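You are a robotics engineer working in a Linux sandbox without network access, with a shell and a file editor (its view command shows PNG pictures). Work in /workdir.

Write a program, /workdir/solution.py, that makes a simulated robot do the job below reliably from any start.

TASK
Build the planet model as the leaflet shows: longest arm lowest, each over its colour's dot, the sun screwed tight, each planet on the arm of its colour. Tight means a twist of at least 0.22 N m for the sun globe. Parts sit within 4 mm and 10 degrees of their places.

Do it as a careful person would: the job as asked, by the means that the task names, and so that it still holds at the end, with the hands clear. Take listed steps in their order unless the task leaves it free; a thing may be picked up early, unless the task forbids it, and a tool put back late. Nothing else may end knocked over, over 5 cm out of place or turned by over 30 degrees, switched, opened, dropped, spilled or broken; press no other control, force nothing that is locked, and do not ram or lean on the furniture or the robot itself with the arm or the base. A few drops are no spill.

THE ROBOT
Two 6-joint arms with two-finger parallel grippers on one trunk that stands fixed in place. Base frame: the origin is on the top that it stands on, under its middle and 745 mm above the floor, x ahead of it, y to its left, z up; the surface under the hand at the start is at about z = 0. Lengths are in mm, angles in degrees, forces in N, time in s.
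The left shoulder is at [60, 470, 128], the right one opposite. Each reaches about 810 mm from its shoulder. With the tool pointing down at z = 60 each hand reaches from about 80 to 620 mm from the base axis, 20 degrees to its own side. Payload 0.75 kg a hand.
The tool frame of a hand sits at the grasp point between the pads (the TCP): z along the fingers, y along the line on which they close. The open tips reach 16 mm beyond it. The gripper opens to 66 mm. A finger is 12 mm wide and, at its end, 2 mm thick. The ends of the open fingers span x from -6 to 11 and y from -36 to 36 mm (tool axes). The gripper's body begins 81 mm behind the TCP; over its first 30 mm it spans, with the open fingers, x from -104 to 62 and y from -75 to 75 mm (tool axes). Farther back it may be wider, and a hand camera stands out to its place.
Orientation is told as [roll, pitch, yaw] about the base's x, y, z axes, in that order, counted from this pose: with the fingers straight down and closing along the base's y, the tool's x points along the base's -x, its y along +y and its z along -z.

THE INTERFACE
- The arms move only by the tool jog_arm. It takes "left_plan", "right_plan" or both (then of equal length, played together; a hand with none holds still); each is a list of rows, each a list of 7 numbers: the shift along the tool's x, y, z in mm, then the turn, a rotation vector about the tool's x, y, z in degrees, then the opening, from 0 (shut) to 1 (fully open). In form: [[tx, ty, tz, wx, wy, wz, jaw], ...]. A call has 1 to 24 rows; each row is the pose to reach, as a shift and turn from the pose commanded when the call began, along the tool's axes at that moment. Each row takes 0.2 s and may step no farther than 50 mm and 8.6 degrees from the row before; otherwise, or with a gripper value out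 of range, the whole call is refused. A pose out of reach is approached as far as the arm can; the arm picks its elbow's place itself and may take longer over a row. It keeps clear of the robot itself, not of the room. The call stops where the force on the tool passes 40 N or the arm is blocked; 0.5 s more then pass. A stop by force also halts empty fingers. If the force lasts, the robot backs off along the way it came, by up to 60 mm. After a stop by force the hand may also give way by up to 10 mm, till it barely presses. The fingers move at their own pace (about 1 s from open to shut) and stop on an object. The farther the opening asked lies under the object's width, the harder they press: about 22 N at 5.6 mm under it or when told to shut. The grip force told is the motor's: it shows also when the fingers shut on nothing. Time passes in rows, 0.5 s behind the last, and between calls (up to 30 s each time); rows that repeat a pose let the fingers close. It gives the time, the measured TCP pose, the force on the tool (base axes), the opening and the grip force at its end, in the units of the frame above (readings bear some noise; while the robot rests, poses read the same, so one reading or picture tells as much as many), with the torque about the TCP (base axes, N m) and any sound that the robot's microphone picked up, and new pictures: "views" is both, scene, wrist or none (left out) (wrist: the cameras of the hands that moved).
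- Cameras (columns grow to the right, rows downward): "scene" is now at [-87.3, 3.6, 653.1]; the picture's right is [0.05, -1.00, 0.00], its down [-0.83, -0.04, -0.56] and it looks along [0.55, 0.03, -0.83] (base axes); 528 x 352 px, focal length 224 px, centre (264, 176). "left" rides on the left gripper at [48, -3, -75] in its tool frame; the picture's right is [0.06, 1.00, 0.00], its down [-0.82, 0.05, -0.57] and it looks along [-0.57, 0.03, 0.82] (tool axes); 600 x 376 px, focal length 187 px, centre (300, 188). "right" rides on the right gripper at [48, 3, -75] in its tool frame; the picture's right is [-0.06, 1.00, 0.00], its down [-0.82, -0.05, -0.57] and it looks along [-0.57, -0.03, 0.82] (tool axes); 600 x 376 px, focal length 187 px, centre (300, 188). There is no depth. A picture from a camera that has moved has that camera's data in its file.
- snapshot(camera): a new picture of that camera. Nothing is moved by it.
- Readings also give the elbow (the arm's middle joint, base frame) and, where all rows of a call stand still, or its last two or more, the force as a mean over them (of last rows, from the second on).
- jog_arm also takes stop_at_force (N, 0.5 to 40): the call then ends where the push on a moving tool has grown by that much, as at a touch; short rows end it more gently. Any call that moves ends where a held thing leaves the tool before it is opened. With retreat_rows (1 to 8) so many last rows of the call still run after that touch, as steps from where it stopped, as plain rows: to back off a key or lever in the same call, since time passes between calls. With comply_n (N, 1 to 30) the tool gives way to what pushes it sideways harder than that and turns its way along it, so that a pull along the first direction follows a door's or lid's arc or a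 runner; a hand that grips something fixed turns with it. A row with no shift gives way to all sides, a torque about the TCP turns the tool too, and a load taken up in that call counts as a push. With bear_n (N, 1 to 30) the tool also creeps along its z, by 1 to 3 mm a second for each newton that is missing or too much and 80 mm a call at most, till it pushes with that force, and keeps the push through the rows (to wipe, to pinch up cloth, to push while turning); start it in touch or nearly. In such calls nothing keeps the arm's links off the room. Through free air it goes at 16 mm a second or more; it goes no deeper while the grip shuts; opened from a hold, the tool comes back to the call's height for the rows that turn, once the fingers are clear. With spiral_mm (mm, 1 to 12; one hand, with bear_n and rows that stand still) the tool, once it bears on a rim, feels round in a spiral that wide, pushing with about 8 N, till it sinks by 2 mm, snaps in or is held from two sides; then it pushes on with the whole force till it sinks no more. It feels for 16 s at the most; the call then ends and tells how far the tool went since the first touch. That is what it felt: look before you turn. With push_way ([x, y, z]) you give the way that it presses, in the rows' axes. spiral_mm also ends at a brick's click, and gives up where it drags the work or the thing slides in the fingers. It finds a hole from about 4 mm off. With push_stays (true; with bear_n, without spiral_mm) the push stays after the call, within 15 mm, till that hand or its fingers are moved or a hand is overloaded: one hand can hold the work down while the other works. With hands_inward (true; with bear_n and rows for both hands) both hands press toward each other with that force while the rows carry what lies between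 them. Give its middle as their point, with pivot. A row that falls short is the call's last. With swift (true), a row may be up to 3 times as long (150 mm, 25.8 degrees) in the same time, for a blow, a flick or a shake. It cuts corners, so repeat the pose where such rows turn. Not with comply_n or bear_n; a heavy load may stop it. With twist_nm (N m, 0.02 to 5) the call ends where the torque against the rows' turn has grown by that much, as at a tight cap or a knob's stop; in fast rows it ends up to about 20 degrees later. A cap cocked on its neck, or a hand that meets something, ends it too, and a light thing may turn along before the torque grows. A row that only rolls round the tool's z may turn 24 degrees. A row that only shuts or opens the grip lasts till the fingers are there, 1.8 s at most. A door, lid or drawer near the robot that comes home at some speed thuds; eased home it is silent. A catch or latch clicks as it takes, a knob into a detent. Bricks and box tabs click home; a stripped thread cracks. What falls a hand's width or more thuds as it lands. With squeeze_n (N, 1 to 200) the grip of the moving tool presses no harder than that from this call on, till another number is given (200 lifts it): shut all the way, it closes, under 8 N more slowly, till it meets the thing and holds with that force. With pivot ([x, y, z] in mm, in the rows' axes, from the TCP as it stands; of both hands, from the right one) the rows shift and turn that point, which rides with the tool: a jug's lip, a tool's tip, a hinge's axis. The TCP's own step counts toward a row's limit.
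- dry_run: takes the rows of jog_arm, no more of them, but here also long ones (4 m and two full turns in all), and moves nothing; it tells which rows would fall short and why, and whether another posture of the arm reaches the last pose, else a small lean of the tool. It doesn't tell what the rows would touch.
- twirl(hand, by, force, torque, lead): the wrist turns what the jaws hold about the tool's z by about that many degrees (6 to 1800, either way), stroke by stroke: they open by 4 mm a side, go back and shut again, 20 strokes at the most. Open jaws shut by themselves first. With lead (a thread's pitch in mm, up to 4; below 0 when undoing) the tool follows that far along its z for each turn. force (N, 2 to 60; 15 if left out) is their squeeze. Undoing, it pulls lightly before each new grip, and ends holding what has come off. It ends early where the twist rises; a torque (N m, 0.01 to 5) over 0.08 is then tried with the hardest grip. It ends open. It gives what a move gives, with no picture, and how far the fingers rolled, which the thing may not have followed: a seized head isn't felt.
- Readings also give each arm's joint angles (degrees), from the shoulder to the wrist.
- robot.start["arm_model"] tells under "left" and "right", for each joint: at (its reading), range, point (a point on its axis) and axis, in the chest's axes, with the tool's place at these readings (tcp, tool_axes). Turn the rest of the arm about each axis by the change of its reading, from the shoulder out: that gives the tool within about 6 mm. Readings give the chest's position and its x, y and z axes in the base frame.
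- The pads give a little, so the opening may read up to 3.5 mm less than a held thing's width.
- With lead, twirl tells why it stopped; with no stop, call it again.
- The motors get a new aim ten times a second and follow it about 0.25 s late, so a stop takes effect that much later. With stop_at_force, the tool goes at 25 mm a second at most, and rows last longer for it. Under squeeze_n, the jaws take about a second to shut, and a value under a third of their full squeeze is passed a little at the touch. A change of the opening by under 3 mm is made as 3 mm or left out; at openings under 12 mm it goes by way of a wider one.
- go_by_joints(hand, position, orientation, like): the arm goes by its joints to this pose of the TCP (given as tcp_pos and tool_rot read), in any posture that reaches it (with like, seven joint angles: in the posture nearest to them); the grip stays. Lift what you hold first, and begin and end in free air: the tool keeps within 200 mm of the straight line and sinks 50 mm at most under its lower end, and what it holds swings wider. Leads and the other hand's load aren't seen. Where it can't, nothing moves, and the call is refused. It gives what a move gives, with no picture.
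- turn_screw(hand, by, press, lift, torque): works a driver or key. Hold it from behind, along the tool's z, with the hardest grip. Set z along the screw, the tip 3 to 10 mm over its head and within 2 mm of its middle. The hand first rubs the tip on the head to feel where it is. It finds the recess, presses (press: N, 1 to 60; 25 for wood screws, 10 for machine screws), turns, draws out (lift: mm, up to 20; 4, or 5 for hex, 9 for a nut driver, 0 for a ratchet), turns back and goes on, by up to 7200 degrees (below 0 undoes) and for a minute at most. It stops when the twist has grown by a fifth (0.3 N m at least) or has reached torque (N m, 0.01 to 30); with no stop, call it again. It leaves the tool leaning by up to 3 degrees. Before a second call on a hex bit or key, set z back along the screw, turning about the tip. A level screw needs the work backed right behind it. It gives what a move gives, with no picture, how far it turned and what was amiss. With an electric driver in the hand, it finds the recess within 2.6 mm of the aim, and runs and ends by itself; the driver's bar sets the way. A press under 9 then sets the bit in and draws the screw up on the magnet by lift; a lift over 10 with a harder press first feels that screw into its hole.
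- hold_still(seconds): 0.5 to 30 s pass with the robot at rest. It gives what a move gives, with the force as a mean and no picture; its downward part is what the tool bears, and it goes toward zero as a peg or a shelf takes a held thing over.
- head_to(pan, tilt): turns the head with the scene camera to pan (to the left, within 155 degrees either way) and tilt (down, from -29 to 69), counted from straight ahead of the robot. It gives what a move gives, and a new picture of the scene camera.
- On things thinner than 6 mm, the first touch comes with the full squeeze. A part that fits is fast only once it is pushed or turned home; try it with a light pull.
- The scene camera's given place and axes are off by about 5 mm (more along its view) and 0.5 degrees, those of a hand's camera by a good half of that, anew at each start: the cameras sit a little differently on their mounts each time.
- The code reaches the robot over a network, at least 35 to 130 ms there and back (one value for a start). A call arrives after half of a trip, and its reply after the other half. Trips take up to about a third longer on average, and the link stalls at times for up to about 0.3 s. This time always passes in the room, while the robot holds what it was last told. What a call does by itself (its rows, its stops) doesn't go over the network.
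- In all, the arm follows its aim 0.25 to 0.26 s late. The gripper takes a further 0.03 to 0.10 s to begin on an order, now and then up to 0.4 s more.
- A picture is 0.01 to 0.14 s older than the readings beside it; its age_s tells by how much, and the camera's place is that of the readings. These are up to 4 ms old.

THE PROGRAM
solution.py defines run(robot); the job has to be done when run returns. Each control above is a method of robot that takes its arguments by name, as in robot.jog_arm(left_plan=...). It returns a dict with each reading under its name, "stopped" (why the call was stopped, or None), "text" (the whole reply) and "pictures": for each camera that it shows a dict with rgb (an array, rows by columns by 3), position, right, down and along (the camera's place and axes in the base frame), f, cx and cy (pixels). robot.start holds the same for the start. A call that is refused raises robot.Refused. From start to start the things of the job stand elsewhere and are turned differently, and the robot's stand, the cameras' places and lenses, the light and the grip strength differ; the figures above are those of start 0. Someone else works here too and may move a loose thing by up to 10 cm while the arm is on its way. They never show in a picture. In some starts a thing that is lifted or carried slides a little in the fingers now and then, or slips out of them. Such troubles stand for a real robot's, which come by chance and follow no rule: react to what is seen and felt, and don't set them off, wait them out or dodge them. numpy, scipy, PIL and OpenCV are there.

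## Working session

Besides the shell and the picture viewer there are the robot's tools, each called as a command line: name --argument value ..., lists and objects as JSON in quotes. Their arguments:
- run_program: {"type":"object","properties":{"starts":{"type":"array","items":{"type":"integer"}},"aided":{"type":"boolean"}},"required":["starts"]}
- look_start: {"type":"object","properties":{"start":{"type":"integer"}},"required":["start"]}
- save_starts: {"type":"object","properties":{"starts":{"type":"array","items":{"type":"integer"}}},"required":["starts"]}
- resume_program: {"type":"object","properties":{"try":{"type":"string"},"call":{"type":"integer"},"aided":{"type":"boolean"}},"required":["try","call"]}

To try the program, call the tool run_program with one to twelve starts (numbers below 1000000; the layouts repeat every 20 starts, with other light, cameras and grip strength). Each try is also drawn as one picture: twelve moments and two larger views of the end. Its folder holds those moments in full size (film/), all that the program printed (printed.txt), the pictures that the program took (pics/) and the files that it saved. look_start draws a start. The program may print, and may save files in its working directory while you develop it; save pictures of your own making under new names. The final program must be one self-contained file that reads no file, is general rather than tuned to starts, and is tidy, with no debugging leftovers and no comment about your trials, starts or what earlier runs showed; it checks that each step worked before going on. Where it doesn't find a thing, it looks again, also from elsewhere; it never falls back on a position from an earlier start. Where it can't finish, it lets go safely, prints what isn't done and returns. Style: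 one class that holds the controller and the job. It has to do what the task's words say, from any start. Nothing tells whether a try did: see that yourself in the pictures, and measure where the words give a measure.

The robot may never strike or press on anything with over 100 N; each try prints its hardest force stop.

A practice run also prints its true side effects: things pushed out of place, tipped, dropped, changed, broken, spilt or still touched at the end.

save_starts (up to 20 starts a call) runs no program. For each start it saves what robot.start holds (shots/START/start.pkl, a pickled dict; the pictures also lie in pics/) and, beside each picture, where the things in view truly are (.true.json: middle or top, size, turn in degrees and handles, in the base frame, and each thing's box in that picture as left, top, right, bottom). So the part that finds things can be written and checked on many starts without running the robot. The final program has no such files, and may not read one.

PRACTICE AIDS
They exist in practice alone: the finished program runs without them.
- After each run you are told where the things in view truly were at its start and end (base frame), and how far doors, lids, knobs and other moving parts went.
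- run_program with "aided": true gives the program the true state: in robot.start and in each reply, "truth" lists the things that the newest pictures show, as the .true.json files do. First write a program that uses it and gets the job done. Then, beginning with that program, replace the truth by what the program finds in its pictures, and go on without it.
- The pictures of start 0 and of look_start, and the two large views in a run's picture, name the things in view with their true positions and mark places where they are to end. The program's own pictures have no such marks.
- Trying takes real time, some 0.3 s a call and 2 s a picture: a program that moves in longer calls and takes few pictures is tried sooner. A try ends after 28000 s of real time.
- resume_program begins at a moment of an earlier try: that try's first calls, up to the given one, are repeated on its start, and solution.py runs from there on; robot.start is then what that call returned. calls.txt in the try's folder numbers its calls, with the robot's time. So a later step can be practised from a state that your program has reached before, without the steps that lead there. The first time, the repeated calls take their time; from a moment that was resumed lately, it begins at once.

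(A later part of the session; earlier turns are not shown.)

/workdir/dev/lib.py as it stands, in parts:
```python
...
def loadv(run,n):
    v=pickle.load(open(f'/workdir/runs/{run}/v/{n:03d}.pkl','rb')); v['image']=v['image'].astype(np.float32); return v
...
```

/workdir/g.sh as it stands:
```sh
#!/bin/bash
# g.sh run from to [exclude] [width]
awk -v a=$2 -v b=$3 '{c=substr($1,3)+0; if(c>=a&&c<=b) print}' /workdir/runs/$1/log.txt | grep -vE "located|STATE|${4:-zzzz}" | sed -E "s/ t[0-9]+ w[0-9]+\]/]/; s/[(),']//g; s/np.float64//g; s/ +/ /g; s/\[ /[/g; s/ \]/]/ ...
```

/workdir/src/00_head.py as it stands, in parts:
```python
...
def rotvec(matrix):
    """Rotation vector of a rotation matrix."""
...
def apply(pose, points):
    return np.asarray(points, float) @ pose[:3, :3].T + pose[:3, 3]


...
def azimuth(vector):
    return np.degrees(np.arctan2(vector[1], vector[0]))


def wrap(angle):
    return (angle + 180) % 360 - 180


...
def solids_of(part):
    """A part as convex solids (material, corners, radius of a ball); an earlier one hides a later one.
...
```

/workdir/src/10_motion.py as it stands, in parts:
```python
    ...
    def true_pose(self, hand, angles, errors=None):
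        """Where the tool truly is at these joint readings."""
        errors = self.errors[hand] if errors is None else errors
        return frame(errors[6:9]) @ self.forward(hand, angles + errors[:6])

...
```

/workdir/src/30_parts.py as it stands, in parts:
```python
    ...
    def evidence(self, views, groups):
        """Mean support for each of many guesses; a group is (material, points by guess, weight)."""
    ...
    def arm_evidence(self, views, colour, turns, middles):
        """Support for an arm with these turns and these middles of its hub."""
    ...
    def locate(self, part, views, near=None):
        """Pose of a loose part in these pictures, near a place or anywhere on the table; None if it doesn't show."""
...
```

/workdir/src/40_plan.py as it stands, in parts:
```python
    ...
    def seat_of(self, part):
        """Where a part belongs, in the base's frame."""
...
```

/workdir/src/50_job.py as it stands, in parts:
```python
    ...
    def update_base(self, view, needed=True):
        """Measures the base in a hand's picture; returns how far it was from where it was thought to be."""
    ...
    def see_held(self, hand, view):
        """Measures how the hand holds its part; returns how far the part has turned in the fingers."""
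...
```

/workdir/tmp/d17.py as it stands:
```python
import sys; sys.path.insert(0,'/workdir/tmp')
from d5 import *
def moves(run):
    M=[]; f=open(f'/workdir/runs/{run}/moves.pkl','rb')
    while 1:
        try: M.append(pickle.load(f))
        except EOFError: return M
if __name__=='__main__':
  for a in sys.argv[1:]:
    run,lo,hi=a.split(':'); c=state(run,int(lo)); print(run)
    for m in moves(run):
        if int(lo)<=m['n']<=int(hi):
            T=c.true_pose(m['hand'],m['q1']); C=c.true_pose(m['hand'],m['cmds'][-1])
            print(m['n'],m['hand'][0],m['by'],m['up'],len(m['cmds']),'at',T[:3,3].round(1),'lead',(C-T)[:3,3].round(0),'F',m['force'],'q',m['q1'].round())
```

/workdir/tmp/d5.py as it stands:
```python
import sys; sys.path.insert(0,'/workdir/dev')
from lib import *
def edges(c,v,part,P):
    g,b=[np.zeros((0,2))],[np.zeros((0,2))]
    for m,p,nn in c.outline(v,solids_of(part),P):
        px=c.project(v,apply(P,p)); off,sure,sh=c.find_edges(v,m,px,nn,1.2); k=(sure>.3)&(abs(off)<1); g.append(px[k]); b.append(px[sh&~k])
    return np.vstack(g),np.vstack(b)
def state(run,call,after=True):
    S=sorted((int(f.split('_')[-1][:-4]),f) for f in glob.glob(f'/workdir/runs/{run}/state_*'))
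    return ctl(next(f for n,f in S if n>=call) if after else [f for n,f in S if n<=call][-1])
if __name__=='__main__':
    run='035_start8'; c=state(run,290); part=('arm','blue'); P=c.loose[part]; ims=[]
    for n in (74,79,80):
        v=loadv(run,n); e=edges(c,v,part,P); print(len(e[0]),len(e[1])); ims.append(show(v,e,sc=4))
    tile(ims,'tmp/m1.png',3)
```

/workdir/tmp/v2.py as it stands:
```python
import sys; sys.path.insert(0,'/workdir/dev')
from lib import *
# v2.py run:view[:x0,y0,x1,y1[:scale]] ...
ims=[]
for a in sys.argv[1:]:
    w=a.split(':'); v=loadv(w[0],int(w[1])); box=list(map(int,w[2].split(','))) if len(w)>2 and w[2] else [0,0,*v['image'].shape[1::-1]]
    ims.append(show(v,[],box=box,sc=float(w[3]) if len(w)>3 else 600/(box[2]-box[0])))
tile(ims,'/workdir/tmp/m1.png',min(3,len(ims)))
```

```bash
cd /workdir; grep -nE "TROUBLE|mounted|review" runs/039_start23/log.txt | cut -c1-170 | head -40; echo; grep -nE "TROUBLE|mounted|review|rest " runs/039_start33/log.txt | cut -c1-190 | tail -50
```

```text
71:[c100 v40 t236 w429] mounted ('arm', 'purple') [-0.32  0.07  0.42] [-0.32 -0.34  0.09] 0.59
91:[c148 v48 t306 w553] mounted ('arm', 'teal') [0.37 0.14 1.14] [-0.36 -0.1  -0.4 ] 0.61
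111:[c186 v56 t371 w658] mounted ('arm', 'yellow') [0.58 0.63 0.63] [-0.65  0.35 -0.35] 0.58
131:[c226 v64 t441 w776] mounted ('arm', 'orange') [ 0.21 -0.09  0.36] [0.58 0.3  0.25] 0.64
139:[c242 v68 t476 w828] TROUBLE the left hand was stopped: stopped in row 6 (left hand): the held thing left the tool; the commanded pose is now the measured one
172:[c308 v80 t575 w1020] mounted ('arm', 'red') [-1.2   0.21  2.3 ] [-0.71 -0.49  0.72] 0.48
192:[c347 v88 t648 w1157] mounted ('arm', 'blue') [0.15 0.12 0.54] [ 0.75  0.29 -0.1 ] 0.63
212:[c396 v96 t727 w1302] mounted ('arm', 'white') [-1.21 -0.24 -0.29] [ 0.12  0.28 -0.92] 0.67
214:[c400 v98 t739 w1322] TROUBLE the grey arm isn't where it was
222:[c426 v107 t798 w1437] TROUBLE the left hand was stopped: stopped in row 2 (left hand): the held thing left the tool; the commanded pose is now the measured one
225:[c437 v110 t821 w1469] TROUBLE the grey arm is no longer where it was
231:[c452 v113 t846 w1507] TROUBLE the fingers missed the grey arm
236:[c464 v116 t872 w1562] TROUBLE the fingers can't get down to the grey arm
241:[c479 v119 t904 w1620] TROUBLE the fingers can't get down to the grey arm
249:[c503 v123 t947 w1731] TROUBLE the left hand was stopped: stopped in row 6 (left hand): the held thing left the tool; the commanded pose is now the measured one
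253:[c514 v127 t976 w1767] TROUBLE there is no way to take the grey arm
256:[c520 v129 t993 w1784] TROUBLE the grey arm isn't where it was
278:[c537 v141 t1038 w1845] TROUBLE the grey arm is nowhere to be seen
300:[c553 v153 t1089 w1927] TROUBLE the grey arm is nowhere to be seen

294:[c655 v133 t1165 w2188] mounted ('globe', 'sun') [-0.2   0.04 -1.05] 0.76
332:[c772 v149 t1392 w2842] rest 6.69 [-2.1, -2.2, 2.0]
333:[c773 v149 t1394 w2850] rest 2.14 [-4.6, -5.4, 3.1]
334:[c776 v150 t1398 w2856] mounted ('globe', 'grey') [-0.03  0.04  1.2 ] 0.7
353:[c800 v157 t1436 w2918] rest 7.01 [1.0, 1.3, 2.8]
354:[c801 v157 t1438 w2924] rest 2.18 [-4.3, -8.4, 2.6]
355:[c804 v158 t1442 w2932] mounted ('globe', 'white') [-0.12  0.2   1.82] 0.8
374:[c830 v165 t1484 w3002] rest 5.78 [0.9, 1.5, 3.5]
375:[c831 v165 t1486 w3010] rest 1.38 [-1.4, -2.3, 4.4]
376:[c834 v166 t1490 w3017] mounted ('globe', 'blue') [ 0.25 -0.28  0.85] 0.74
395:[c871 v173 t1540 w3101] rest 6.7 [0.2, -0.9, 2.1]
396:[c872 v173 t1542 w3109] rest 1.03 [-1.6, -3.2, 4.9]
397:[c875 v174 t1546 w3118] mounted ('globe', 'red') [ 0.7  -0.45  1.13] 0.72
418:[c909 v182 t1598 w3222] TROUBLE the orange globe has moved in the fingers
436:[c938 v188 t1631 w3307] rest 2.54 [-2.4, -8.5, -0.3]
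437:[c939 v188 t1632 w3314] rest 1.61 [-3.8, -10.8, 0.4]
438:[c942 v189 t1636 w3324] mounted ('globe', 'orange') [-0.49 -0.78  1.62] 0.66
462:[c992 v198 t1710 w3497] rest 6.46 [-1.9, -5.1, 2.0]
463:[c993 v198 t1712 w3507] rest 2.16 [-3.1, -7.7, 4.0]
464:[c996 v199 t1716 w3517] mounted ('globe', 'yellow') [-2.48  0.21  1.76] 0.79
483:[c1034 v206 t1770 w3623] rest 7.7 [-3.8, -3.0, 1.2]
484:[c1035 v206 t1772 w3635] rest 0.64 [0.0, 0.2, 4.4]
485:[c1038 v207 t1776 w3641] mounted ('globe', 'teal') [ 1.1   0.32 -0.32] 0.81
534:[c1163 v226 t1915 w3918] rest 7.92 [1.2, 1.5, 3.8]
535:[c1164 v226 t1917 w3923] rest 0.71 [0.8, -1.7, 2.3]
536:[c1167 v227 t1921 w3933] mounted ('globe', 'purple') [ 0.45  0.12 -0.18] 0.79
541:[c1171 v230 t1932 w3954] review {'sun': [0.76, 0.76, 0.77], 'grey': [0.32, 0.46, 0.65], 'white': [0.0, 0.54, 0.66], 'blue': [0.59, 0.0, 0.62], 'red': [0.57, 0.0, 0.61], 'orange': [0.6, 0
568:[c1235 v245 t2020 w4134] rest 9.14 [-2.5, -8.9, 3.1]
569:[c1236 v245 t2023 w4152] rest 8.89 [-2.8, -12.1, 5.7]
570:[c1237 v245 t2025 w4164] rest 8.84 [-1.8, -6.4, 8.6]
571:[c1241 v246 t2031 w4186] mounted ('globe', 'purple') [-0.2  -0.08 -1.09] 0.03
572:[c1241 v246 t2031 w4186] TROUBLE the purple globe isn't seated
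574:[c1247 v248 t2043 w4203] TROUBLE the purple globe isn't where it was
624:[c1356 v277 t2195 w4633] rest 4.81 [-3.7, 6.6, 4.7]
625:[c1357 v277 t2196 w4646] rest 2.58 [-4.2, 10.0, 11.0]
626:[c1358 v277 t2198 w4657] rest 2.13 [-1.1, 4.1, 10.2]
627:[c1361 v278 t2202 w4674] mounted ('globe', 'purple') [-0.01 -0.01  1.74] 0.0
628:[c1361 v278 t2202 w4674] TROUBLE the purple globe isn't seated
630:[c1371 v280 t2222 w4702] TROUBLE the purple globe isn't where it was
637:[c1388 v292 t2265 w4762] TROUBLE the purple globe isn't where it was
643:[c1403 v304 t2302 w4809] TROUBLE the purple globe is nowhere to be seen
691:[c1491 v331 t2473 w5070] rest 7.41 [-2.1, 6.2, 0.7]
692:[c1492 v331 t2476 w5083] rest 0.63 [-3.0, 3.9, 0.2]
693:[c1495 v332 t2480 w5092] mounted ('globe', 'purple') [ 0.3   0.21 -3.3 ] 0.01
694:[c1495 v332 t2480 w5092] TROUBLE the purple globe isn't seated
696:[c1501 v333 t2494 w5107] TROUBLE the purple globe isn't where it was
705:[c1521 v343 t2544 w5164] TROUBLE there is no way to take the purple globe
711:[c1536 v347 t2580 w5205] TROUBLE there is no way to take the purple globe
717:[c1550 v351 t2617 w5246] TROUBLE there is no way to take the purple globe
722:[c1556 v354 t2637 w5271] review {'sun': [0.8, 0.75, 0.81], 'grey': [0.5, 0.64, 0.59], 'white': [0.64, 0.29, 0.66], 'blue': [0.6, 0.62, 0.55], 'red': [0.55, 0.09, 0.56], 'orange': [0.66, 
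```

```bash
cd /workdir; cat > tmp/d18.py <<'E'
import re,glob,numpy as np,collections
D=collections.defaultdict(list)
for f in sorted(glob.glob('/workdir/runs/03[4-9]*/log.txt')+glob.glob('/workdir/runs/0[4-9]*/log.txt')):
    for l in open(f):
        m=re.search(r"mounted \('arm', '(\w+)'\) \[(.*?)\] \[(.*?)\] ([\d.]+)",l)
        if m: D[m[1]].append((f.split('/')[-2],np.array(m[2].split(),float),np.array(m[3].split(),float),float(m[4])))
for c,v in D.items():
    y=np.array([x[2][2] for x in v]); print(c,len(v),'yaw',np.sort(y).round(1),'minsup',np.sort([x[3] for x in v])[:5])
E
python tmp/d18.py; ./g.sh 039_start33 60 260 "base 0|aim|held" 150 | head -60
```

```text
purple 33 yaw [-2.8 -1.2 -1.  -0.9 -0.9 -0.8 -0.8 -0.7 -0.7 -0.7 -0.7 -0.6 -0.6 -0.5
 -0.5 -0.5 -0.5 -0.4 -0.3 -0.3 -0.2 -0.1 -0.1  0.   0.1  0.2  0.2  0.3
  0.3  0.4  0.5  0.6  0.6] minsup [0.53 0.53 0.54 0.54 0.55]
teal 32 yaw [-0.4 -0.4 -0.3 -0.3 -0.2 -0.2 -0.2 -0.2 -0.1 -0.1 -0.1  0.   0.   0.
  0.   0.1  0.1  0.1  0.2  0.2  0.2  0.2  0.3  0.3  0.3  0.3  0.3  0.3
  0.3  0.3  0.3  1. ] minsup [0.51 0.53 0.56 0.57 0.57]
yellow 32 yaw [-0.5 -0.4 -0.2 -0.2 -0.2 -0.1 -0.1 -0.  -0.   0.   0.   0.1  0.1  0.1
  0.1  0.1  0.1  0.2  0.2  0.2  0.2  0.2  0.2  0.2  0.2  0.3  0.3  0.3
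  0.3  0.3  0.3  0.5] minsup [0.56 0.56 0.57 0.57 0.58]
orange 32 yaw [-0.2 -0.1 -0.1 -0.1 -0.  -0.  -0.   0.   0.   0.   0.   0.   0.   0.
  0.1  0.1  0.1  0.1  0.1  0.1  0.1  0.2  0.2  0.2  0.2  0.2  0.2  0.2
  0.2  0.4  0.4  0.4] minsup [0.59 0.59 0.59 0.6  0.6 ]
red 32 yaw [-0.5 -0.3 -0.3 -0.3 -0.2 -0.2 -0.2 -0.1 -0.1 -0.1 -0.1 -0.1 -0.1 -0.1
 -0.1  0.   0.   0.   0.1  0.1  0.2  0.2  0.2  0.2  0.3  0.3  0.3  0.4
  0.5  0.5  0.6  0.7] minsup [0.48 0.6  0.6  0.6  0.6 ]
blue 31 yaw [-0.8 -0.4 -0.4 -0.4 -0.3 -0.3 -0.3 -0.3 -0.3 -0.2 -0.2 -0.2 -0.2 -0.2
 -0.2 -0.1 -0.1 -0.1 -0.1 -0.1 -0.1 -0.1 -0.1 -0.1 -0.  -0.  -0.   0.
  0.   0.1  0.1] minsup [0.58 0.59 0.59 0.59 0.59]
white 31 yaw [-1.3 -1.1 -0.9 -0.9 -0.8 -0.7 -0.7 -0.7 -0.6 -0.5 -0.4 -0.4 -0.3 -0.3
 -0.2 -0.1 -0.1 -0.  -0.  -0.  -0.   0.   0.1  0.1  0.1  0.1  0.2  0.2
  0.2  0.3  0.4] minsup [0.55 0.59 0.59 0.6  0.6 ]
grey 30 yaw [-0.9 -0.8 -0.7 -0.7 -0.7 -0.7 -0.7 -0.7 -0.6 -0.6 -0.6 -0.5 -0.5 -0.5
 -0.4 -0.4 -0.4 -0.4 -0.4 -0.4 -0.4 -0.4 -0.4 -0.3 -0.3 -0.3 -0.1 -0.
  0.   0.6] minsup [0.63 0.63 0.63 0.65 0.66]
[c70 v35] pick arm purple [206.77 351.89 7.75] [206.64 352.12 7.65] [206.6 352.02 7.91] 0.94 0.41
[c73 v35] at grip [0.31 -0.26 0.32]
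[c74 v35] gripped arm purple 23.5 24.2 33.4
[c90 v38] pick arm purple [205.84 351.15 7.56] [205.63 351.17 7.46] [205.65 351.12 7.59] 0.93 0.46
[c93 v38] at grip [0.11 -0.35 0.18]
[c94 v38] gripped arm purple 23.5 24.2 33.2
[c101 v40] TROUBLE the base has been moved
[c119 v43] at grip [-2.96 -1.49 -5.12]
[c120 v43] gripped base dark 11.8 12 33.1
[c122 v43] base lifted 0.0 [303.49 33.1 17.79]
[c124 v43] TROUBLE the right hand was stopped: stopped in row 9 right hand: the force on the tool passed its limit at 40 N the readings are from after
[c142 v47] at grip [0.15 -0.35 -0.3]
[c143 v47] gripped base dark 11.8 12 33.4
[c145 v47] base lifted 6.28 [292.06 19.73 15.59]
[c147 v47] TROUBLE the right hand was stopped: stopped in row 9 right hand: the force on the tool passed its limit at 40 N the readings are from after
[c163 v51] at grip [0.15 0.08 0.2]
[c164 v51] gripped base dark 11.8 12 33.4
[c166 v51] base lifted 6.13 [285.17 9.72 13.5]
[c168 v51] TROUBLE the right hand was stopped: stopped in row 11 right hand: the force on the tool passed its limit at 40 N the readings are from afte
[c185 v55] at grip [-0.1 0.04 -0.19]
[c186 v55] gripped base dark 11.8 12 32.6
[c188 v55] base lifted 6.55 [277.23 -4.13 13.67]
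[c191 v55] TROUBLE the right hand was stopped: stopped in row 5 right hand: the force on the tool passed its limit at 40 N the readings are from after
[c244 v59] settled [1.39 0.87 96.49]
[c247 v60] down [0.79 -0.35 0.15] [7.7 -1.8 21.9]
[c248 v60] down [0.7 -0.09 -0.06] [10.9 -10.0 8.3]
[c252 v61] mounted arm purple [-0.4 0.18 0.54] [-0.01 0.02 -2.84] 0.54
```

```bash
cd /workdir; ./g.sh 039_start33 192 253 "zzz" 150; python tmp/d17.py 039_start33:200:252 | cut -c1-140 | awk 'NR<14 || NR>36'
```

```text
[c192 v56] held arm purple [0.19 0.16 20.29] [-0.05 0. -1.] -150.62 0.86 23.5 0
[c198 v57] base 0.92 [274.61 -7.66 -0.32] 147.36 0.2
[c201 v58] base 0.94 [274.12 -7.52 -0.13] 147.23 0.02
[c201 v58] held arm purple [1.03 0.13 21.31] [-0.17 0. -0.99] -150.64 0.92 23.5 0
[c201 v58] aim [-0.83 1.7 121.64] [-2.66 4.75 -0.85]
[c220 v59] base 0.93 [274.33 -7.83 -0.15] 147.45 0.1
[c220 v59] held arm purple [1.18 0.15 21.14] [-0.19 0. -0.98] -150.87 0.83 23.5 0
[c220 v59] aim [1.35 2.58 105.06] [0.69 -2.59 -1.7]
[c244 v59] settled [1.39 0.87 96.49]
[c246 v60] base 0.94 [273.86 -8.09 -0.2] 147.32 0.15
[c246 v60] held arm purple [1.53 0.11 20.98] [-0.22 0. -0.98] -150.77 0.57 23.5 0
[c246 v60] aim [1.03 -0.09 83.75] [-0.23 -1.61 -1.41]
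[c247 v60] down [0.79 -0.35 0.15] [7.7 -1.8 21.9]
[c248 v60] down [0.7 -0.09 -0.06] [10.9 -10.0 8.3]
[c252 v61] mounted arm purple [-0.4 0.18 0.54] [-0.01 0.02 -2.84] 0.54
039_start33
200 l travel mount_arm 27 at [274.5  -9.3 142.8] lead [ 1.  4. 39.] F [8.8, -19.7, 4.1] q [  64.   41.   44.    3.  101. -118.]
202 l glide mount_arm 4 at [276.   -9.9 129.7] lead [ 2.  2. 23.] F [-11.3, 19.3, -5.4] q [  62.   46.   38.    9.  106. -120.]
203 l settle mount_arm 3 at [276.1  -9.9 133.8] lead [-1.  3. 41.] F [7.6, -13.7, -0.1] q [  62.   46.   37.   10.  107. -120.]
204 l settle mount_arm 3 at [275.1  -9.1 133.8] lead [-1.  2. 38.] F [10.4, -19.6, 3.7] q [  62.   46.   38.   10.  107. -120.]
205 l settle mount_arm 3 at [275.   -8.6 134. ] lead [-1.  2. 38.] F [4.1, -8.0, -1.3] q [  62.   46.   38.    9.  107. -120.]
206 l settle mount_arm 3 at [274.2  -9.4 134.3] lead [ 0.  3. 39.] F [2.2, -3.8, -2.8] q [  62.   46.   37.   10.  107. -120.]
207 l settle mount_arm 3 at [274.9  -9.5 136. ] lead [-1.  3. 38.] F [-2.8, 8.2, -6.7] q [  62.   46.   37.   10.  107. -120.]
208 l settle mount_arm 3 at [274.8 -10.1 133.1] lead [-1.  4. 40.] F [9.3, -14.8, 1.2] q [  62.   46.   37.   10.  107. -120.]
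209 l settle mount_arm 3 at [273.9  -8.3 133.7] lead [-1.  3. 41.] F [0.2, 0.9, -4.7] q [  62.   46.   37.    9.  107. -119.]
210 l settle mount_arm 3 at [274.2  -9.1 133.8] lead [-0.  2. 40.] F [5.3, -7.7, -0.7] q [  62.   46.   37.    9.  107. -119.]
211 l settle mount_arm 3 at [274.4  -9.1 134.5] lead [-0.  2. 40.] F [-0.9, 1.3, -5.8] q [  62.   46.   37.   10.  107. -120.]
212 l settle mount_arm 3 at [274.5  -9.6 136.4] lead [-0.  3. 38.] F [-4.6, 8.0, -6.2] q [  62.   46.   37.   10.  107. -120.]
237 l settle mount_arm 3 at [276.3  -8.2 119.7] lead [-1. -1. 42.] F [-1.7, 8.6, -7.5] q [  61.   47.   39.   10.  105. -120.]
238 l settle mount_arm 3 at [276.2  -8.2 119.9] lead [-2. -1. 40.] F [9.7, -11.9, 0.6] q [  61.   46.   39.   10.  105. -120.]
239 l settle mount_arm 3 at [276.3  -8.4 120.4] lead [-1. -1. 41.] F [6.7, -8.8, 0.7] q [  61.   46.   39.   10.  105. -120.]
240 l settle mount_arm 3 at [276.5  -8.4 121.6] lead [-1. -1. 39.] F [-3.7, 11.8, -7.2] q [  61.   47.   39.   10.  106. -120.]
241 l settle mount_arm 3 at [276.5  -8.4 122.4] lead [-2. -1. 37.] F [8.6, -11.6, 2.5] q [  61.   47.   39.   10.  106. -120.]
242 l settle mount_arm 3 at [276.4  -8.  117.9] lead [-2. -0. 41.] F [13.8, -18.2, 3.3] q [  61.   46.   40.   10.  104. -120.]
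243 l settle mount_arm 3 at [276.3  -8.2 116.8] lead [-2. -0. 42.] F [10.1, -15.5, 3.1] q [  61.   46.   41.   10.  104. -120.]
244 l settle mount_arm 3 at [276.3  -8.2 117.2] lead [-1. -0. 43.] F [11.5, -15.8, 1.1] q [  61.   46.   41.   10.  104. -120.]
245 l sink mount_arm 3 at [276.6  -8.3 104.3] lead [-3. -2. 16.] F [-2.9, 10.0, 3.4] q [  61.   48.   41.   10.  104. -121.]
247 l glide mount_arm 22 at [276.9  -7.6  38.7] lead [-3. -1.  2.] F [7.7, -1.8, 21.9] q [  61.   48.   53.   11.   91. -124.]
248 l glide mount_arm 4 at [276.7  -7.7  38.5] lead [-2. -4. 27.] F [10.9, -10.0, 8.3] q [  61.   47.   54.   11.   90. -123.]
249 l glide mount_arm 3 at [276.9  -7.8  40. ] lead [-1. -4. 27.] F [-4.2, 14.2, -3.0] q [  61.   47.   54.   11.   90. -124.]
250 l let_go mount_arm 2 at [276.7  -8.   40. ] lead [-1. -4. 27.] F [2.2, -3.6, 0.2] q [  61.   47.   53.   11.   90. -124.]
251 l glide let_go 10 at [284.  -11.3  63.6] lead [ 6.  1. 24.] F [-9.3, 15.9, -2.5] q [  60.   50.   44.   12.   98. -125.]
```

```bash
cd /workdir; cat > tmp/d19.py <<'E'
import sys; sys.path.insert(0,'/workdir/tmp')
from d5 import *
import re
# offsets of the planets from their nominal seats in the review pictures (radial, tangential, up)
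for f in sorted(glob.glob('/workdir/runs/%s/log.txt'%sys.argv[1])):
    run=f.split('/')[-2]; m=re.search(r"\[c(\d+) v(\d+).*review",open(f).read())
    if not m: continue
    c=state(run,int(m[1])-1,False); V=[loadv(run,int(m[2])-i) for i in range(3)]
    out=[]
    for v in V:
        c.update_base(v); v['pose']=inv(c.base)@v['pose']; v['tool']=inv(c.base)@v['tool']
    c.base=np.eye(4)
    for p in PLANETS:
        s=c.seat_of(p); P,sup=c.fit(V,solids_of(p)[:-1],s,[4,4,2,*FIXED],(8,4,2,1.5))
        o=(P-s)[:3,3]@rot([0,0,DOTS[p[1]][0]]); out.append(f"{o[0]:.1f}/{o[1]:.1f}")
    print(run,*out,flush=True)
E
python tmp/d19.py '039*'
```

```text
039_start20 0.1/-0.7 0.1/0.5 -0.2/0.1 0.6/-0.7 -0.3/0.7 0.2/-1.2 -0.2/-0.8 0.1/-3.7
039_start21 -0.2/-0.8 0.3/-0.6 0.2/0.1 0.4/-0.6 -0.6/1.2 -0.2/-1.0 -0.2/0.3 -0.3/-3.1
039_start24 0.2/-0.5 0.7/-0.3 0.2/0.7 0.4/-0.4 0.6/0.7 0.5/-0.5 0.3/0.4 0.1/-2.8
039_start25 0.6/-1.0 -0.1/-1.1 0.1/-0.6 -0.4/-0.1 -0.3/0.4 0.8/-0.4 1.1/0.0 -0.4/-3.2
039_start26 0.0/-0.0 -0.0/-0.5 0.4/-0.4 -0.5/0.5 1.7/0.2 -0.3/-0.7 0.5/0.2 -0.1/-3.2
039_start27 -0.7/-1.1 0.3/-0.1 -0.5/0.3 0.8/-0.6 -1.3/0.5 -0.1/-1.5 -0.4/-0.1 0.6/-0.3
039_start28 0.6/-0.7 -0.3/-0.3 -0.0/-0.5 -0.1/-0.3 -0.1/-0.6 0.3/0.5 0.6/0.9 -0.2/-2.8
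039_start29 0.3/-0.5 0.3/-1.4 -0.3/0.2 0.4/-0.7 1.6/0.4 -0.4/-1.0 0.3/0.7 0.1/-2.8
039_start30 -0.2/-0.7 0.4/0.1 -0.8/0.2 0.4/0.2 0.9/1.2 -0.7/-1.2 -0.3/0.1 -0.2/-1.1
039_start33 0.1/-0.3 0.5/-0.4 -0.5/-0.2 0.1/0.3 -0.6/0.4 0.6/-0.2 0.8/0.2 -0.4/-8.4
039_start35 -0.4/-0.9 1.0/-0.1 0.3/0.8 0.7/-0.8 0.4/1.3 -0.0/-0.9 -0.7/0.9 0.5/-1.8
```

```bash
cd /workdir; cat > tmp/d20.py <<'E'
import sys; sys.path.insert(0,'/workdir/tmp')
from d17 import *
import re
v=loadv('039_start20',40); print([t for t in v['truth'] if 'base' in t['name'] or 'purple' in t['name'] or 'neptune' in t['name']])
E
python tmp/d20.py
```

```text
[{'name': 'planet model base', 'centre': [260.0, -5.0, 60.0], 'size': [200.0, 200.0, 119.0], 'yaw': 152.0, 'tilt': 0, 'foot_top_z': [0.0, 119.0]}, {'name': 'purple planet arm', 'centre': [195.0, 32.0, 65.0], 'size': [174.0, 28.0, 95.0], 'yaw': 151.0, 'tilt': 0, 'foot_top_z': [18.0, 113.0]}, {'name': 'neptune globe', 'centre': [364.0, -173.0, 27.0], 'size': [27.0, 25.0, 39.0], 'yaw': 107.0, 'tilt': 0, 'foot_top_z': [8.0, 47.0]}]
```

```bash
cd /workdir; cat > tmp/d20.py <<'E'
import sys; sys.path.insert(0,'/workdir/tmp')
from d17 import *
import re
col=sys.argv[2]
for f in sorted(glob.glob('/workdir/runs/%s/log.txt'%sys.argv[1])):
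    run=f.split('/')[-2]; L=open(f).read(); m=re.search(r"\[c(\d+) v(\d+).*mounted \('arm', '%s'\) \[.*?\] \[(.*?)\]"%col,L)
    if not m: continue
    n,vn=int(m[1]),int(m[2]); c=state(run,n-1,False); c.base=state(run,n).base
    if 'left' not in c.held: continue
    v0,v1=loadv(run,vn-1),loadv(run,vn); part=('arm',col)
    for k in (vn-3,vn-2,vn-1): 
        c.see_held('left',loadv(run,k))
    grip=c.held['left'][1]; S=inv(c.base@c.seat_of(part))
    ys=[(mv['by'][:2],rotvec(S@c.true_pose('left',mv['q1'])@grip),mv['cmds'][-1][5]-mv['q1'][5],mv['torque'][2]) for mv in moves(run) if v0['call']-1<=mv['n']<n-1]
    T={t['name']:t for t in v1['truth']}
    try: ty=wrap(T[col+' planet arm']['yaw']-T['planet model base']['yaw']-DOTS[col][0])
    except KeyError: ty=None
    b=c.base; c.update_base(v1)
    print(run[-2:],*[f"{a}{r[2]:.1f}({l:.1f})" for a,r,l,t in ys],'tilt',ys[-1][1][:2].round(1),'| after',m[3].split()[2],'base d',round(rotvec(inv(b)@c.base)[2],1),'truth',ty,'way',round(azimuth(grip[:3,0])))
E
python tmp/d20.py '039*' purple;python tmp/d20.py '039*3?' teal
```

```text
20 si0.0(0.1) gl0.0(-0.1) gl0.0(-0.1) le0.0(-0.0) tilt [ 0.1 -0.1] | after -0.66 base d 0.0 truth -1.0 way -151
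21 si-0.0(-0.1) gl0.0(0.0) gl0.0(-0.2) gl0.0(-0.1) le0.1(-0.1) tilt [0.1 0.2] | after -0.52 base d 0.0 truth -1.0 way -151
23 si0.1(-0.1) gl0.2(-0.1) gl-0.2(0.0) gl-0.2(0.2) gl-0.2(0.1) le-0.2(0.1) tilt [-0.3  0.1] | after 0.09 base d -0.0 truth 1.0 way 151
24 si-0.1(0.2) gl-0.1(0.5) gl0.0(0.3) gl0.1(0.1) gl0.1(0.1) le0.1(0.0) tilt [0.2 0.6] | after -0.87 base d 0.1 truth -1.0 way -151
25 si0.0(-0.1) gl-0.1(-0.2) gl-0.1(0.1) gl0.1(-0.5) gl-0.1(-0.1) le-0.2(0.1) tilt [0.4 0.6] | after -0.86 base d 0.0 truth -1.0 way -151
26 si-0.0(0.1) gl-0.0(0.2) gl-0.0(0.1) gl-0.0(0.1) le0.0(0.1) tilt [-0.1  0.1] | after -0.54 base d 0.0 truth -1.0 way -151
27 si-0.2(0.5) gl0.4(0.2) gl-0.0(0.2) gl0.2(0.6) gl0.3(0.3) le0.3(0.3) tilt [0.5 0.1] | after 0.22 base d -0.0 truth 0.0 way -151
28 si0.1(0.1) gl-0.1(-0.1) gl0.2(-0.1) gl0.2(-0.4) gl0.2(-0.1) le0.2(-0.1) tilt [0.2 0.6] | after -0.64 base d 0.0 truth -1.0 way -151
29 si0.0(-0.1) gl-0.2(0.0) gl-0.0(0.1) gl0.1(-0.3) gl0.1(-0.1) le-0.0(-0.0) tilt [0.2 0.3] | after -0.77 base d 0.0 truth -1.0 way -151
30 si-0.3(0.1) gl0.3(-0.1) gl0.3(-0.1) le0.4(-0.1) tilt [0.2 0.1] | after -0.09 base d 0.1 truth 0.0 way -151
33 si-1.4(1.1) gl-1.3(1.3) gl-0.9(1.7) gl-1.8(1.4) le-1.8(1.4) tilt [ 1.2 -0.4] | after -2.84 base d -0.1 truth -3.0 way -151
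35 si-0.0(-0.2) gl0.1(0.1) gl0.1(0.1) le0.1(0.1) tilt [ 0.  -0.2] | after -0.22 base d 0.1 truth -1.0 way -151
30 si0.2(0.1) gl-0.1(-0.1) gl-0.0(0.2) gl-0.0(0.1) le0.2(0.1) tilt [-0.1 -0.1] | after 0.31 base d 0.1 truth 0.0 way 151
33 si-0.2(0.0) gl-0.1(0.2) gl-0.0(0.2) gl-0.0(0.0) le-0.1(0.1) tilt [0.  0.2] | after 0.28 base d 0.0 truth 1.0 way 150
35 si-0.3(-0.3) gl0.3(-0.1) gl-0.1(-0.2) gl-0.1(-0.2) le-0.4(0.1) tilt [0.3 0.2] | after -0.15 base d 0.0 truth 0.0 way -151
```

```bash
cd /workdir; ./g.sh 039_start33 1050 1167 "base 0|foot|peg" 110 | head -32; echo ...; ./g.sh 039_start33 1180 1242 "base 0|foot|peg" 110;  echo ...; ./g.sh 039_start33 1440 1496 "base 0|foot|peg" 110; grep -h -B1 " down " runs/03[4-9]*/log.txt | grep aim | sed -E 's/.*\] \[(.*)\]/\1/' | awk '{printf "%.1f\n", $3}' | sort -n | uniq -c | tr '\n' ';' | tr -s ' '
```

```text
[c1051 v210] at grip [0.53 -0.11 0.32]
[c1052 v210] gripped globe purple 24.1 27.0 33.4
[c1055 v211] held globe purple [2.21 -0.17 9.09] [-0.49 -0.06 -0.87] -145.85 0.84 24.1 0
[c1060 v212] held globe purple [2.24 -0.15 9.11] [-0.48 -0.06 -0.88] -145.96 0.86 24.1 0
[c1060 v212] socket 0.33 [3.27 -6.14 0.04]
[c1063 v213] held globe purple [2.2 -0.2 9.08] [-0.49 -0.05 -0.87] -146.26 0.84 24.1 0
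[c1063 v213] socket 0.45 [-0.27 -0.4 -0.1]
[c1069 v214] socket 0.57 [-1.87 -0.21 -0.53]
[c1069 v214] try 0.0 0 -0.39 0.01 -0.41 0.84
[c1072 v215] held globe purple [2.24 -0.16 9.11] [-0.49 -0.06 -0.87] -145.82 0.84 24.1 0
[c1072 v215] socket 0.54 [-0.9 -0.41 -0.25]
[c1085 v216] socket 0.61 [-0.9 -0.13 -0.26]
[c1085 v216] try -0.6 0 1.69 -0.37 -1.78 -0.7
[c1088 v217] held globe purple [2.23 -0.16 9.1] [-0.48 -0.06 -0.87] -145.65 0.85 24.1 0
[c1088 v217] socket 0.8 [-2.45 -0.44 -0.63]
[c1103 v218] socket 0.81 [0.13 0.11 0.05]
[c1103 v218] try -1.5 0 1.19 0.61 -3.47 -2.39
[c1106 v219] held globe purple [2.23 -0.18 9.1] [-0.48 -0.06 -0.87] -145.34 0.86 24.1 0
[c1106 v219] socket 0.82 [-0.36 0.06 -0.08]
[c1126 v220] socket 0.82 [0.38 -0.12 0.11]
[c1126 v220] try -1.5 0 0.5 -0.42 -3.47 -2.52
[c1129 v221] held globe purple [2.23 -0.16 9.1] [-0.49 -0.05 -0.87] -145.22 0.86 24.1 0
[c1129 v221] socket 0.81 [-0.13 0.04 -0.03]
[c1135 v222] socket 0.82 [-0.22 -0.06 -0.07]
[c1135 v222] try -1.4 0 0.94 -0.59 -3.63 -2.59
[c1138 v223] held globe purple [2.24 -0.15 9.11] [-0.48 -0.05 -0.87] -145.74 0.86 24.1 0
[c1138 v223] socket 0.83 [0.1 -0.07 0.02]
[c1145 v224] socket 0.81 [0.38 0.3 0.13]
[c1145 v224] try -4.0 0 4.48 -0.83 -3.74 -0.96
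[c1148 v225] held globe purple [2.23 -0.17 9.1] [-0.49 -0.05 -0.87] -146.11 0.86 24.1 0
[c1148 v225] socket 0.81 [-0.43 -0.22 -0.13]
[c1163 v226] socket 0.83 [0.07 0.2 0.03]
...
[c1189 v239] pick globe purple [151.19 89.33 127.69] [150.93 89.27 127.41] [150.95 89.44 127.33] 0.71 0.0
[c1196 v239] at grip [0.16 -0.09 -0.08]
[c1197 v239] gripped globe purple 25.0 27.0 33.0
[c1200 v240] held globe purple [2.15 -0.1 8.82] [-0.48 -0.01 -0.88] -89.17 0.87 25.0 0
[c1204 v241] held globe purple [2.13 -0.25 8.8] [-0.48 -0.01 -0.88] -88.36 0.86 25.0 0
[c1204 v241] socket 0.31 [1.48 -4.63 -0.16]
[c1207 v242] held globe purple [2.13 -0.12 8.81] [-0.48 -0. -0.88] -88.64 0.82 25.0 0
[c1207 v242] socket 0.53 [-1.94 -0.45 -0.57]
[c1218 v243] socket 0.59 [-0.29 0.05 -0.08]
[c1218 v243] try 0.0 0 -0.42 1.04 -0.98 -0.69
[c1221 v244] held globe purple [2.12 -0.09 8.81] [-0.49 -0. -0.87] -89.07 0.84 25.0 0
[c1221 v244] socket 0.54 [-0.94 -0.08 -0.24]
[c1235 v245] socket 0.84 [-2.86 -0.52 -0.88]
[c1235 v245] try -1.1 0 -1.43 0.52 -3.69 -0.72
[c1235 v245] rest 9.14 [-2.5 -8.9 3.1]
[c1236 v245] rest 8.89 [-2.8 -12.1 5.7]
[c1237 v245] rest 8.84 [-1.8 -6.4 8.6]
[c1241 v246] mounted globe purple [-0.2 -0.08 -1.09] 0.03
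[c1241 v246] TROUBLE the purple globe isnt seated
...
[c1443 v320] at grip [0.94 -0.4 0.08]
[c1444 v320] gripped globe purple 25.1 27.0 33.4
[c1447 v321] held globe purple [2.41 0.14 8.72] [-0.95 -0.06 0.31] 54.37 0.49 25.1 0
[c1449 v322] held globe purple [2.43 0.17 8.73] [-0.95 -0.06 0.31] 54.89 0.54 25.1 0
[c1452 v322] put down globe purple [378.28 172.79 13.61] 72.75
[c1462 v325] pick globe purple [376.7 175.34 13.28] [377.11 175.04 12.86] [377.07 175.04 12.82] 0.84 63.94
[c1466 v325] at grip [-0.66 0.01 0.37]
[c1467 v325] gripped globe purple 25.1 27.0 32.8
[c1470 v326] held globe purple [1.37 0.13 8.93] [-0.64 -0.01 -0.77] 113.67 0.43 25.1 0
[c1474 v327] held globe purple [1.25 0.13 8.86] [-0.67 -0.02 -0.74] 113.16 0.74 25.1 0
[c1474 v327] socket 0.08 [0.39 -0.83 0.1]
[c1477 v328] held globe purple [1.29 0.05 8.88] [-0.67 -0.02 -0.75] 113.44 0.63 25.1 0
[c1477 v328] socket 0.0 [-0.02 -0.38 0.01]
[c1480 v329] socket 0.01 [-0.03 -1. 0.03]
[c1480 v329] try 0.0 0 0.5 -0.23 -2.33 -2.36
[c1483 v330] held globe purple [1.29 0.12 8.88] [-0.67 -0.02 -0.75] 113.51 0.7 25.1 0
[c1483 v330] socket 0.01 [-0.06 -1.57 0.01]
[c1491 v331] socket 0.01 [-0.08 -0.76 0.]
[c1491 v331] try -1.0 0 -0.02 -0.48 -5.86 -4.59
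[c1491 v331] rest 7.41 [-2.1 6.2 0.7]
[c1492 v331] rest 0.63 [-3.0 3.9 0.2]
[c1495 v332] mounted globe purple [0.3 0.21 -3.3] 0.01
[c1495 v332] TROUBLE the purple globe isnt seated
 1 -1.4; 5 -0.6; 4 -0.5; 6 -0.4; 31 -0.3; 30 -0.2; 33 -0.1; 16 -0.0; 17 0.0; 42 0.1; 29 0.2; 25 0.3; 7 0.4; 6 0.5; 2 0.6;
```

```bash
cd /workdir; cat > tmp/d21.py <<'E'
import sys; sys.path.insert(0,'/workdir/tmp')
from d17 import *
import re
# colour competition for held arms just after the pick
R=[]
for f in sorted(glob.glob('/workdir/runs/03[4-9]*/log.txt')):
    run=f.split('/')[-2]; L=open(f).read()
    for m in re.finditer(r"gripped \('arm', '(\w+)'\).*\n\[c(\d+) v(\d+).*held",L):
        col,n,vn=m[1],int(m[2]),int(m[3])
        try: c=state(run,n); v=loadv(run,vn)
        except Exception: continue
        h=v['camera']
        if h not in c.held: continue
        P=v['tool']@c.held[h][1]
        E={k:float(c.arm_evidence([v],k,P[None,:3,:3],apply(P,[UP*5.5]))[0]) for k in ARMS}
        o=max((k for k in E if k!=col),key=E.get); R.append((round(E[col]-E[o],2),round(E[col],2),col,o,run,vn,round(v['width'])))
R.sort(); print(len(R)); print(*R[:25],sep='\n'); print(np.percentile([r[0] for r in R],[10,25,50]))
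E
python tmp/d21.py; grep -h -B1 "mounted ('globe'" runs/03[4-9]*/log.txt | grep " rest " | awk '{printf "%.0f\n", $6}' | sort -n | uniq -c | tr '\n' ';'
```

```text
278
(-0.3, 0.27, 'blue', 'yellow', '036_start36', 76, 23)
(-0.28, 0.33, 'red', 'orange', '035_start18', 71, 24)
(-0.27, 0.33, 'red', 'orange', '035_start7', 77, 24)
(-0.27, 0.33, 'red', 'orange', '039_start24', 77, 23)
(-0.27, 0.33, 'red', 'orange', '039_start33', 97, 23)
(-0.26, 0.28, 'red', 'orange', '036_start17', 70, 23)
(-0.25, 0.33, 'orange', 'yellow', '036_start0', 60, 24)
(-0.24, 0.33, 'orange', 'yellow', '035_start3', 60, 24)
(-0.19, 0.33, 'orange', 'yellow', '039_start27', 66, 24)
(-0.18, 0.32, 'teal', 'yellow', '039_start30', 54, 24)
(-0.17, 0.33, 'orange', 'yellow', '035_start10', 68, 24)
(-0.17, 0.33, 'red', 'yellow', '039_start23', 72, 24)
(-0.14, 0.32, 'teal', 'yellow', '035_start8', 44, 23)
(-0.14, 0.34, 'orange', 'yellow', '039_start21', 60, 24)
(-0.13, 0.33, 'teal', 'yellow', '039_start27', 50, 24)
(-0.12, 0.5, 'red', 'orange', '035_start10', 76, 24)
(-0.12, 0.5, 'red', 'orange', '039_start20', 70, 23)
(-0.12, 0.51, 'red', 'orange', '035_start1', 76, 24)
(-0.12, 0.51, 'red', 'orange', '039_start26', 68, 23)
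(-0.11, 0.32, 'teal', 'yellow', '036_start5', 54, 24)
(-0.11, 0.33, 'purple', 'yellow', '035_start16', 39, 24)
(-0.11, 0.33, 'teal', 'yellow', '036_start4', 49, 24)
(-0.11, 0.33, 'teal', 'yellow', '039_start24', 49, 24)
(-0.1, 0.31, 'teal', 'yellow', '039_start20', 44, 24)
(-0.09, -0.04, 'purple', 'white', '039_start33', 35, 66)
[-0.08 -0.01  0.11]
      1 -0;      5 0;    102 1;    105 2;     23 3;      3 4;      3 5;      1 9;
```

```bash
cd /workdir; grep -E "^\[c(24[0-9]|25[0-9]|26[0-4]) " runs/039_start23/log.txt | cut -c1-170; python tmp/v2.py 039_start23:69:150,60,450,300 039_start23:70:150,60,450,300 039_start23:72:150,60,450,300
```

```text
[c240 v68 t473 w824] held ('arm', 'red') [ 0.49  0.09 17.19] [ 0.01 -0.   -1.  ] 150.2 0.93 23.6 0
[c240 v68 t473 w824] STATE 240
[c242 v68 t476 w828] TROUBLE the left hand was stopped: stopped in row 6 (left hand): the held thing left the tool; the commanded pose is now the measured one
[c242 v68 t476 w828] STATE 242
[c248 v70 t492 w847] located ('arm', 'red') 0.52 0.34 [474.64 344.02  10.03] 15.1
[c251 v71 t499 w856] pick ('arm', 'red') [474.64 344.02  10.03] [474.95 343.28   9.44] [474.58 343.59  10.13] 0.5 13.35
[c259 v71 t510 w872] at grip [ 0.84 -0.59  0.29]
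[c260 v71 t511 w876] gripped ('arm', 'red') 24.3 24.2 25.2
[c263 v72 t514 w885] held ('arm', 'red') [-0.28 -0.12 19.41] [-0.2   0.01 -0.98] 149.57 0.86 23.9 0
[c263 v72 t514 w885] STATE 263
```

View /workdir/tmp/m1.png

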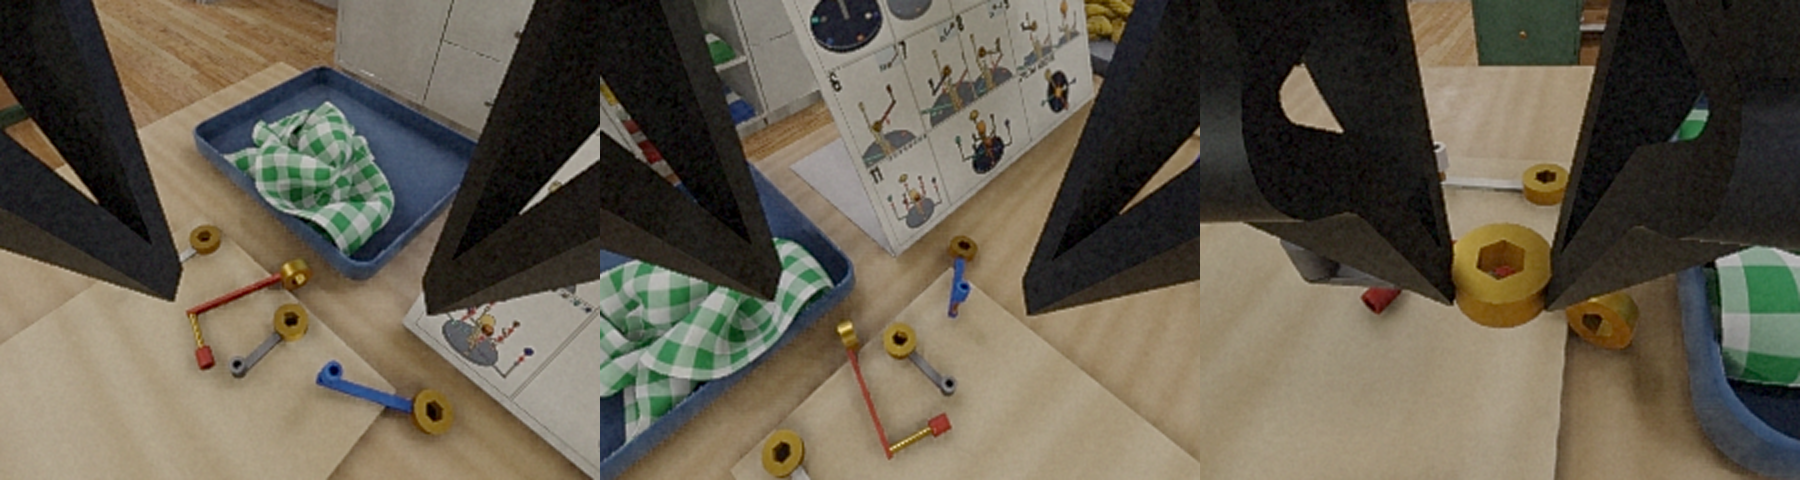

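```bash
cd /workdir; cat > tmp/d21.py <<'E'
import sys; sys.path.insert(0,'/workdir/tmp')
from d17 import *
import re
# colour of the bar by the hub: before the pick and on the post
def bar(c,V,k,P,hi=49):
    return float(c.evidence(V,[(k,apply(P,np.linspace([19,0,2],[hi,0,2],12))[None],1.0)])[0])
A,B=[],[]
for f in sorted(glob.glob('/workdir/runs/03[5-9]*/log.txt')):
    run=f.split('/')[-2]; L=open(f).read()
    for m in re.finditer(r"\[c(\d+) v(\d+).*mounted \('arm', '(\w+)'\)",L):
        n,vn,col=int(m[1]),int(m[2]),m[3]; c=state(run,n); v=loadv(run,vn); p=('arm',col)
        P,s=c.fit([v],solids_of(p),c.base@c.seat_of(p),[1,1,3,1,1,3])
        E={k:bar(c,[v],k,P) for k in ARMS}; o=max((k for k in E if k!=col),key=E.get)
        B.append((round(E[col],2),round(E[o],2),col,o,run,vn))
    for m in re.finditer(r"\[c(\d+) v(\d+).*located \('arm', '(\w+)'\) (\S+) (\S+) \[(.*)\].*\n.*pick",L):
        n,vn,col=int(m[1]),int(m[2]),m[3]
        if float(m[4])>0.86: continue
        c=state(run,n,False); V=[loadv(run,vn-1),loadv(run,vn)]
        P=c.locate(('arm',col),V,np.array(m[6].split(),float))
        if P is None: continue
        E={k:bar(c,V,k,P) for k in ARMS}; o=max((k for k in E if k!=col),key=E.get)
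        A.append((round(E[col],2),round(E[o],2),col,o,run,vn,m[4],m[5]))
for R in (A,B):
    R.sort(); print(len(R)); print(*R[:12],sep='\n'); print(np.percentile([r[0] for r in R],[10,25,50]))
print([r for r in B if r[4]=='039_start23'])
E
timeout 570 python tmp/d21.py
```

```text
14
(0.0, 0.0, 'red', 'orange', '039_start23', 70, '0.52', '0.34')
(0.69, 0.07, 'grey', 'orange', '039_start23', 115, '0.69', '0.35')
(0.75, 0.15, 'grey', 'orange', '039_start23', 112, '0.63', '0.34')
(0.92, 0.0, 'grey', 'white', '039_start23', 106, '0.82', '0.55')
(0.94, 0.02, 'teal', 'blue', '035_start10', 45, '0.81', '0.78')
(0.94, 0.02, 'teal', 'blue', '039_start30', 47, '0.81', '0.78')
(0.96, 0.0, 'orange', 'red', '039_start29', 63, '0.76', '0.94')
(0.96, 0.02, 'teal', 'blue', '036_start0', 42, '0.77', '0.94')
(0.97, 0.0, 'grey', 'white', '039_start23', 121, '0.69', '0.4')
(0.97, 0.0, 'yellow', 'orange', '036_start22', 55, '0.76', '0.95')
(0.97, 0.0, 'yellow', 'orange', '036_start4', 55, '0.77', '0.89')
(0.97, 0.0, 'yellow', 'orange', '039_start24', 55, '0.77', '0.87')
[0.71 0.93 0.96]
253
(0.0, 0.15, 'red', 'purple', '039_start23', 80)
(0.28, 0.38, 'teal', 'grey', '036_start17', 50)
(0.61, 0.05, 'yellow', 'grey', '039_start35', 56)
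(0.62, 0.15, 'orange', 'red', '036_start13', 64)
(0.68, 0.08, 'orange', 'red', '036_start19', 64)
(0.69, 0.01, 'orange', 'red', '039_start35', 64)
(0.69, 0.1, 'orange', 'red', '035_start7', 73)
(0.7, 0.15, 'orange', 'red', '035_start16', 67)
(0.71, 0.01, 'yellow', 'grey', '035_start9', 61)
(0.71, 0.02, 'orange', 'red', '039_start33', 93)
(0.71, 0.03, 'yellow', 'white', '039_start29', 61)
(0.71, 0.04, 'orange', 'red', '039_start28', 66)
[0.79 0.85 0.92]
[(0.0, 0.15, 'red', 'purple', '039_start23', 80), (0.85, 0.02, 'orange', 'red', '039_start23', 64), (0.92, 0.01, 'blue', 'teal', '039_start23', 88), (0.92, 0.15, 'white', 'grey', '039_start23', 96), (0.94, 0.0, 'purple', 'blue', '039_start23', 40), (0.94, 0.0, 'yellow', 'orange', '039_start23', 56), (0.94, 0.02, 'teal', 'blue', '039_start23', 48)]
```

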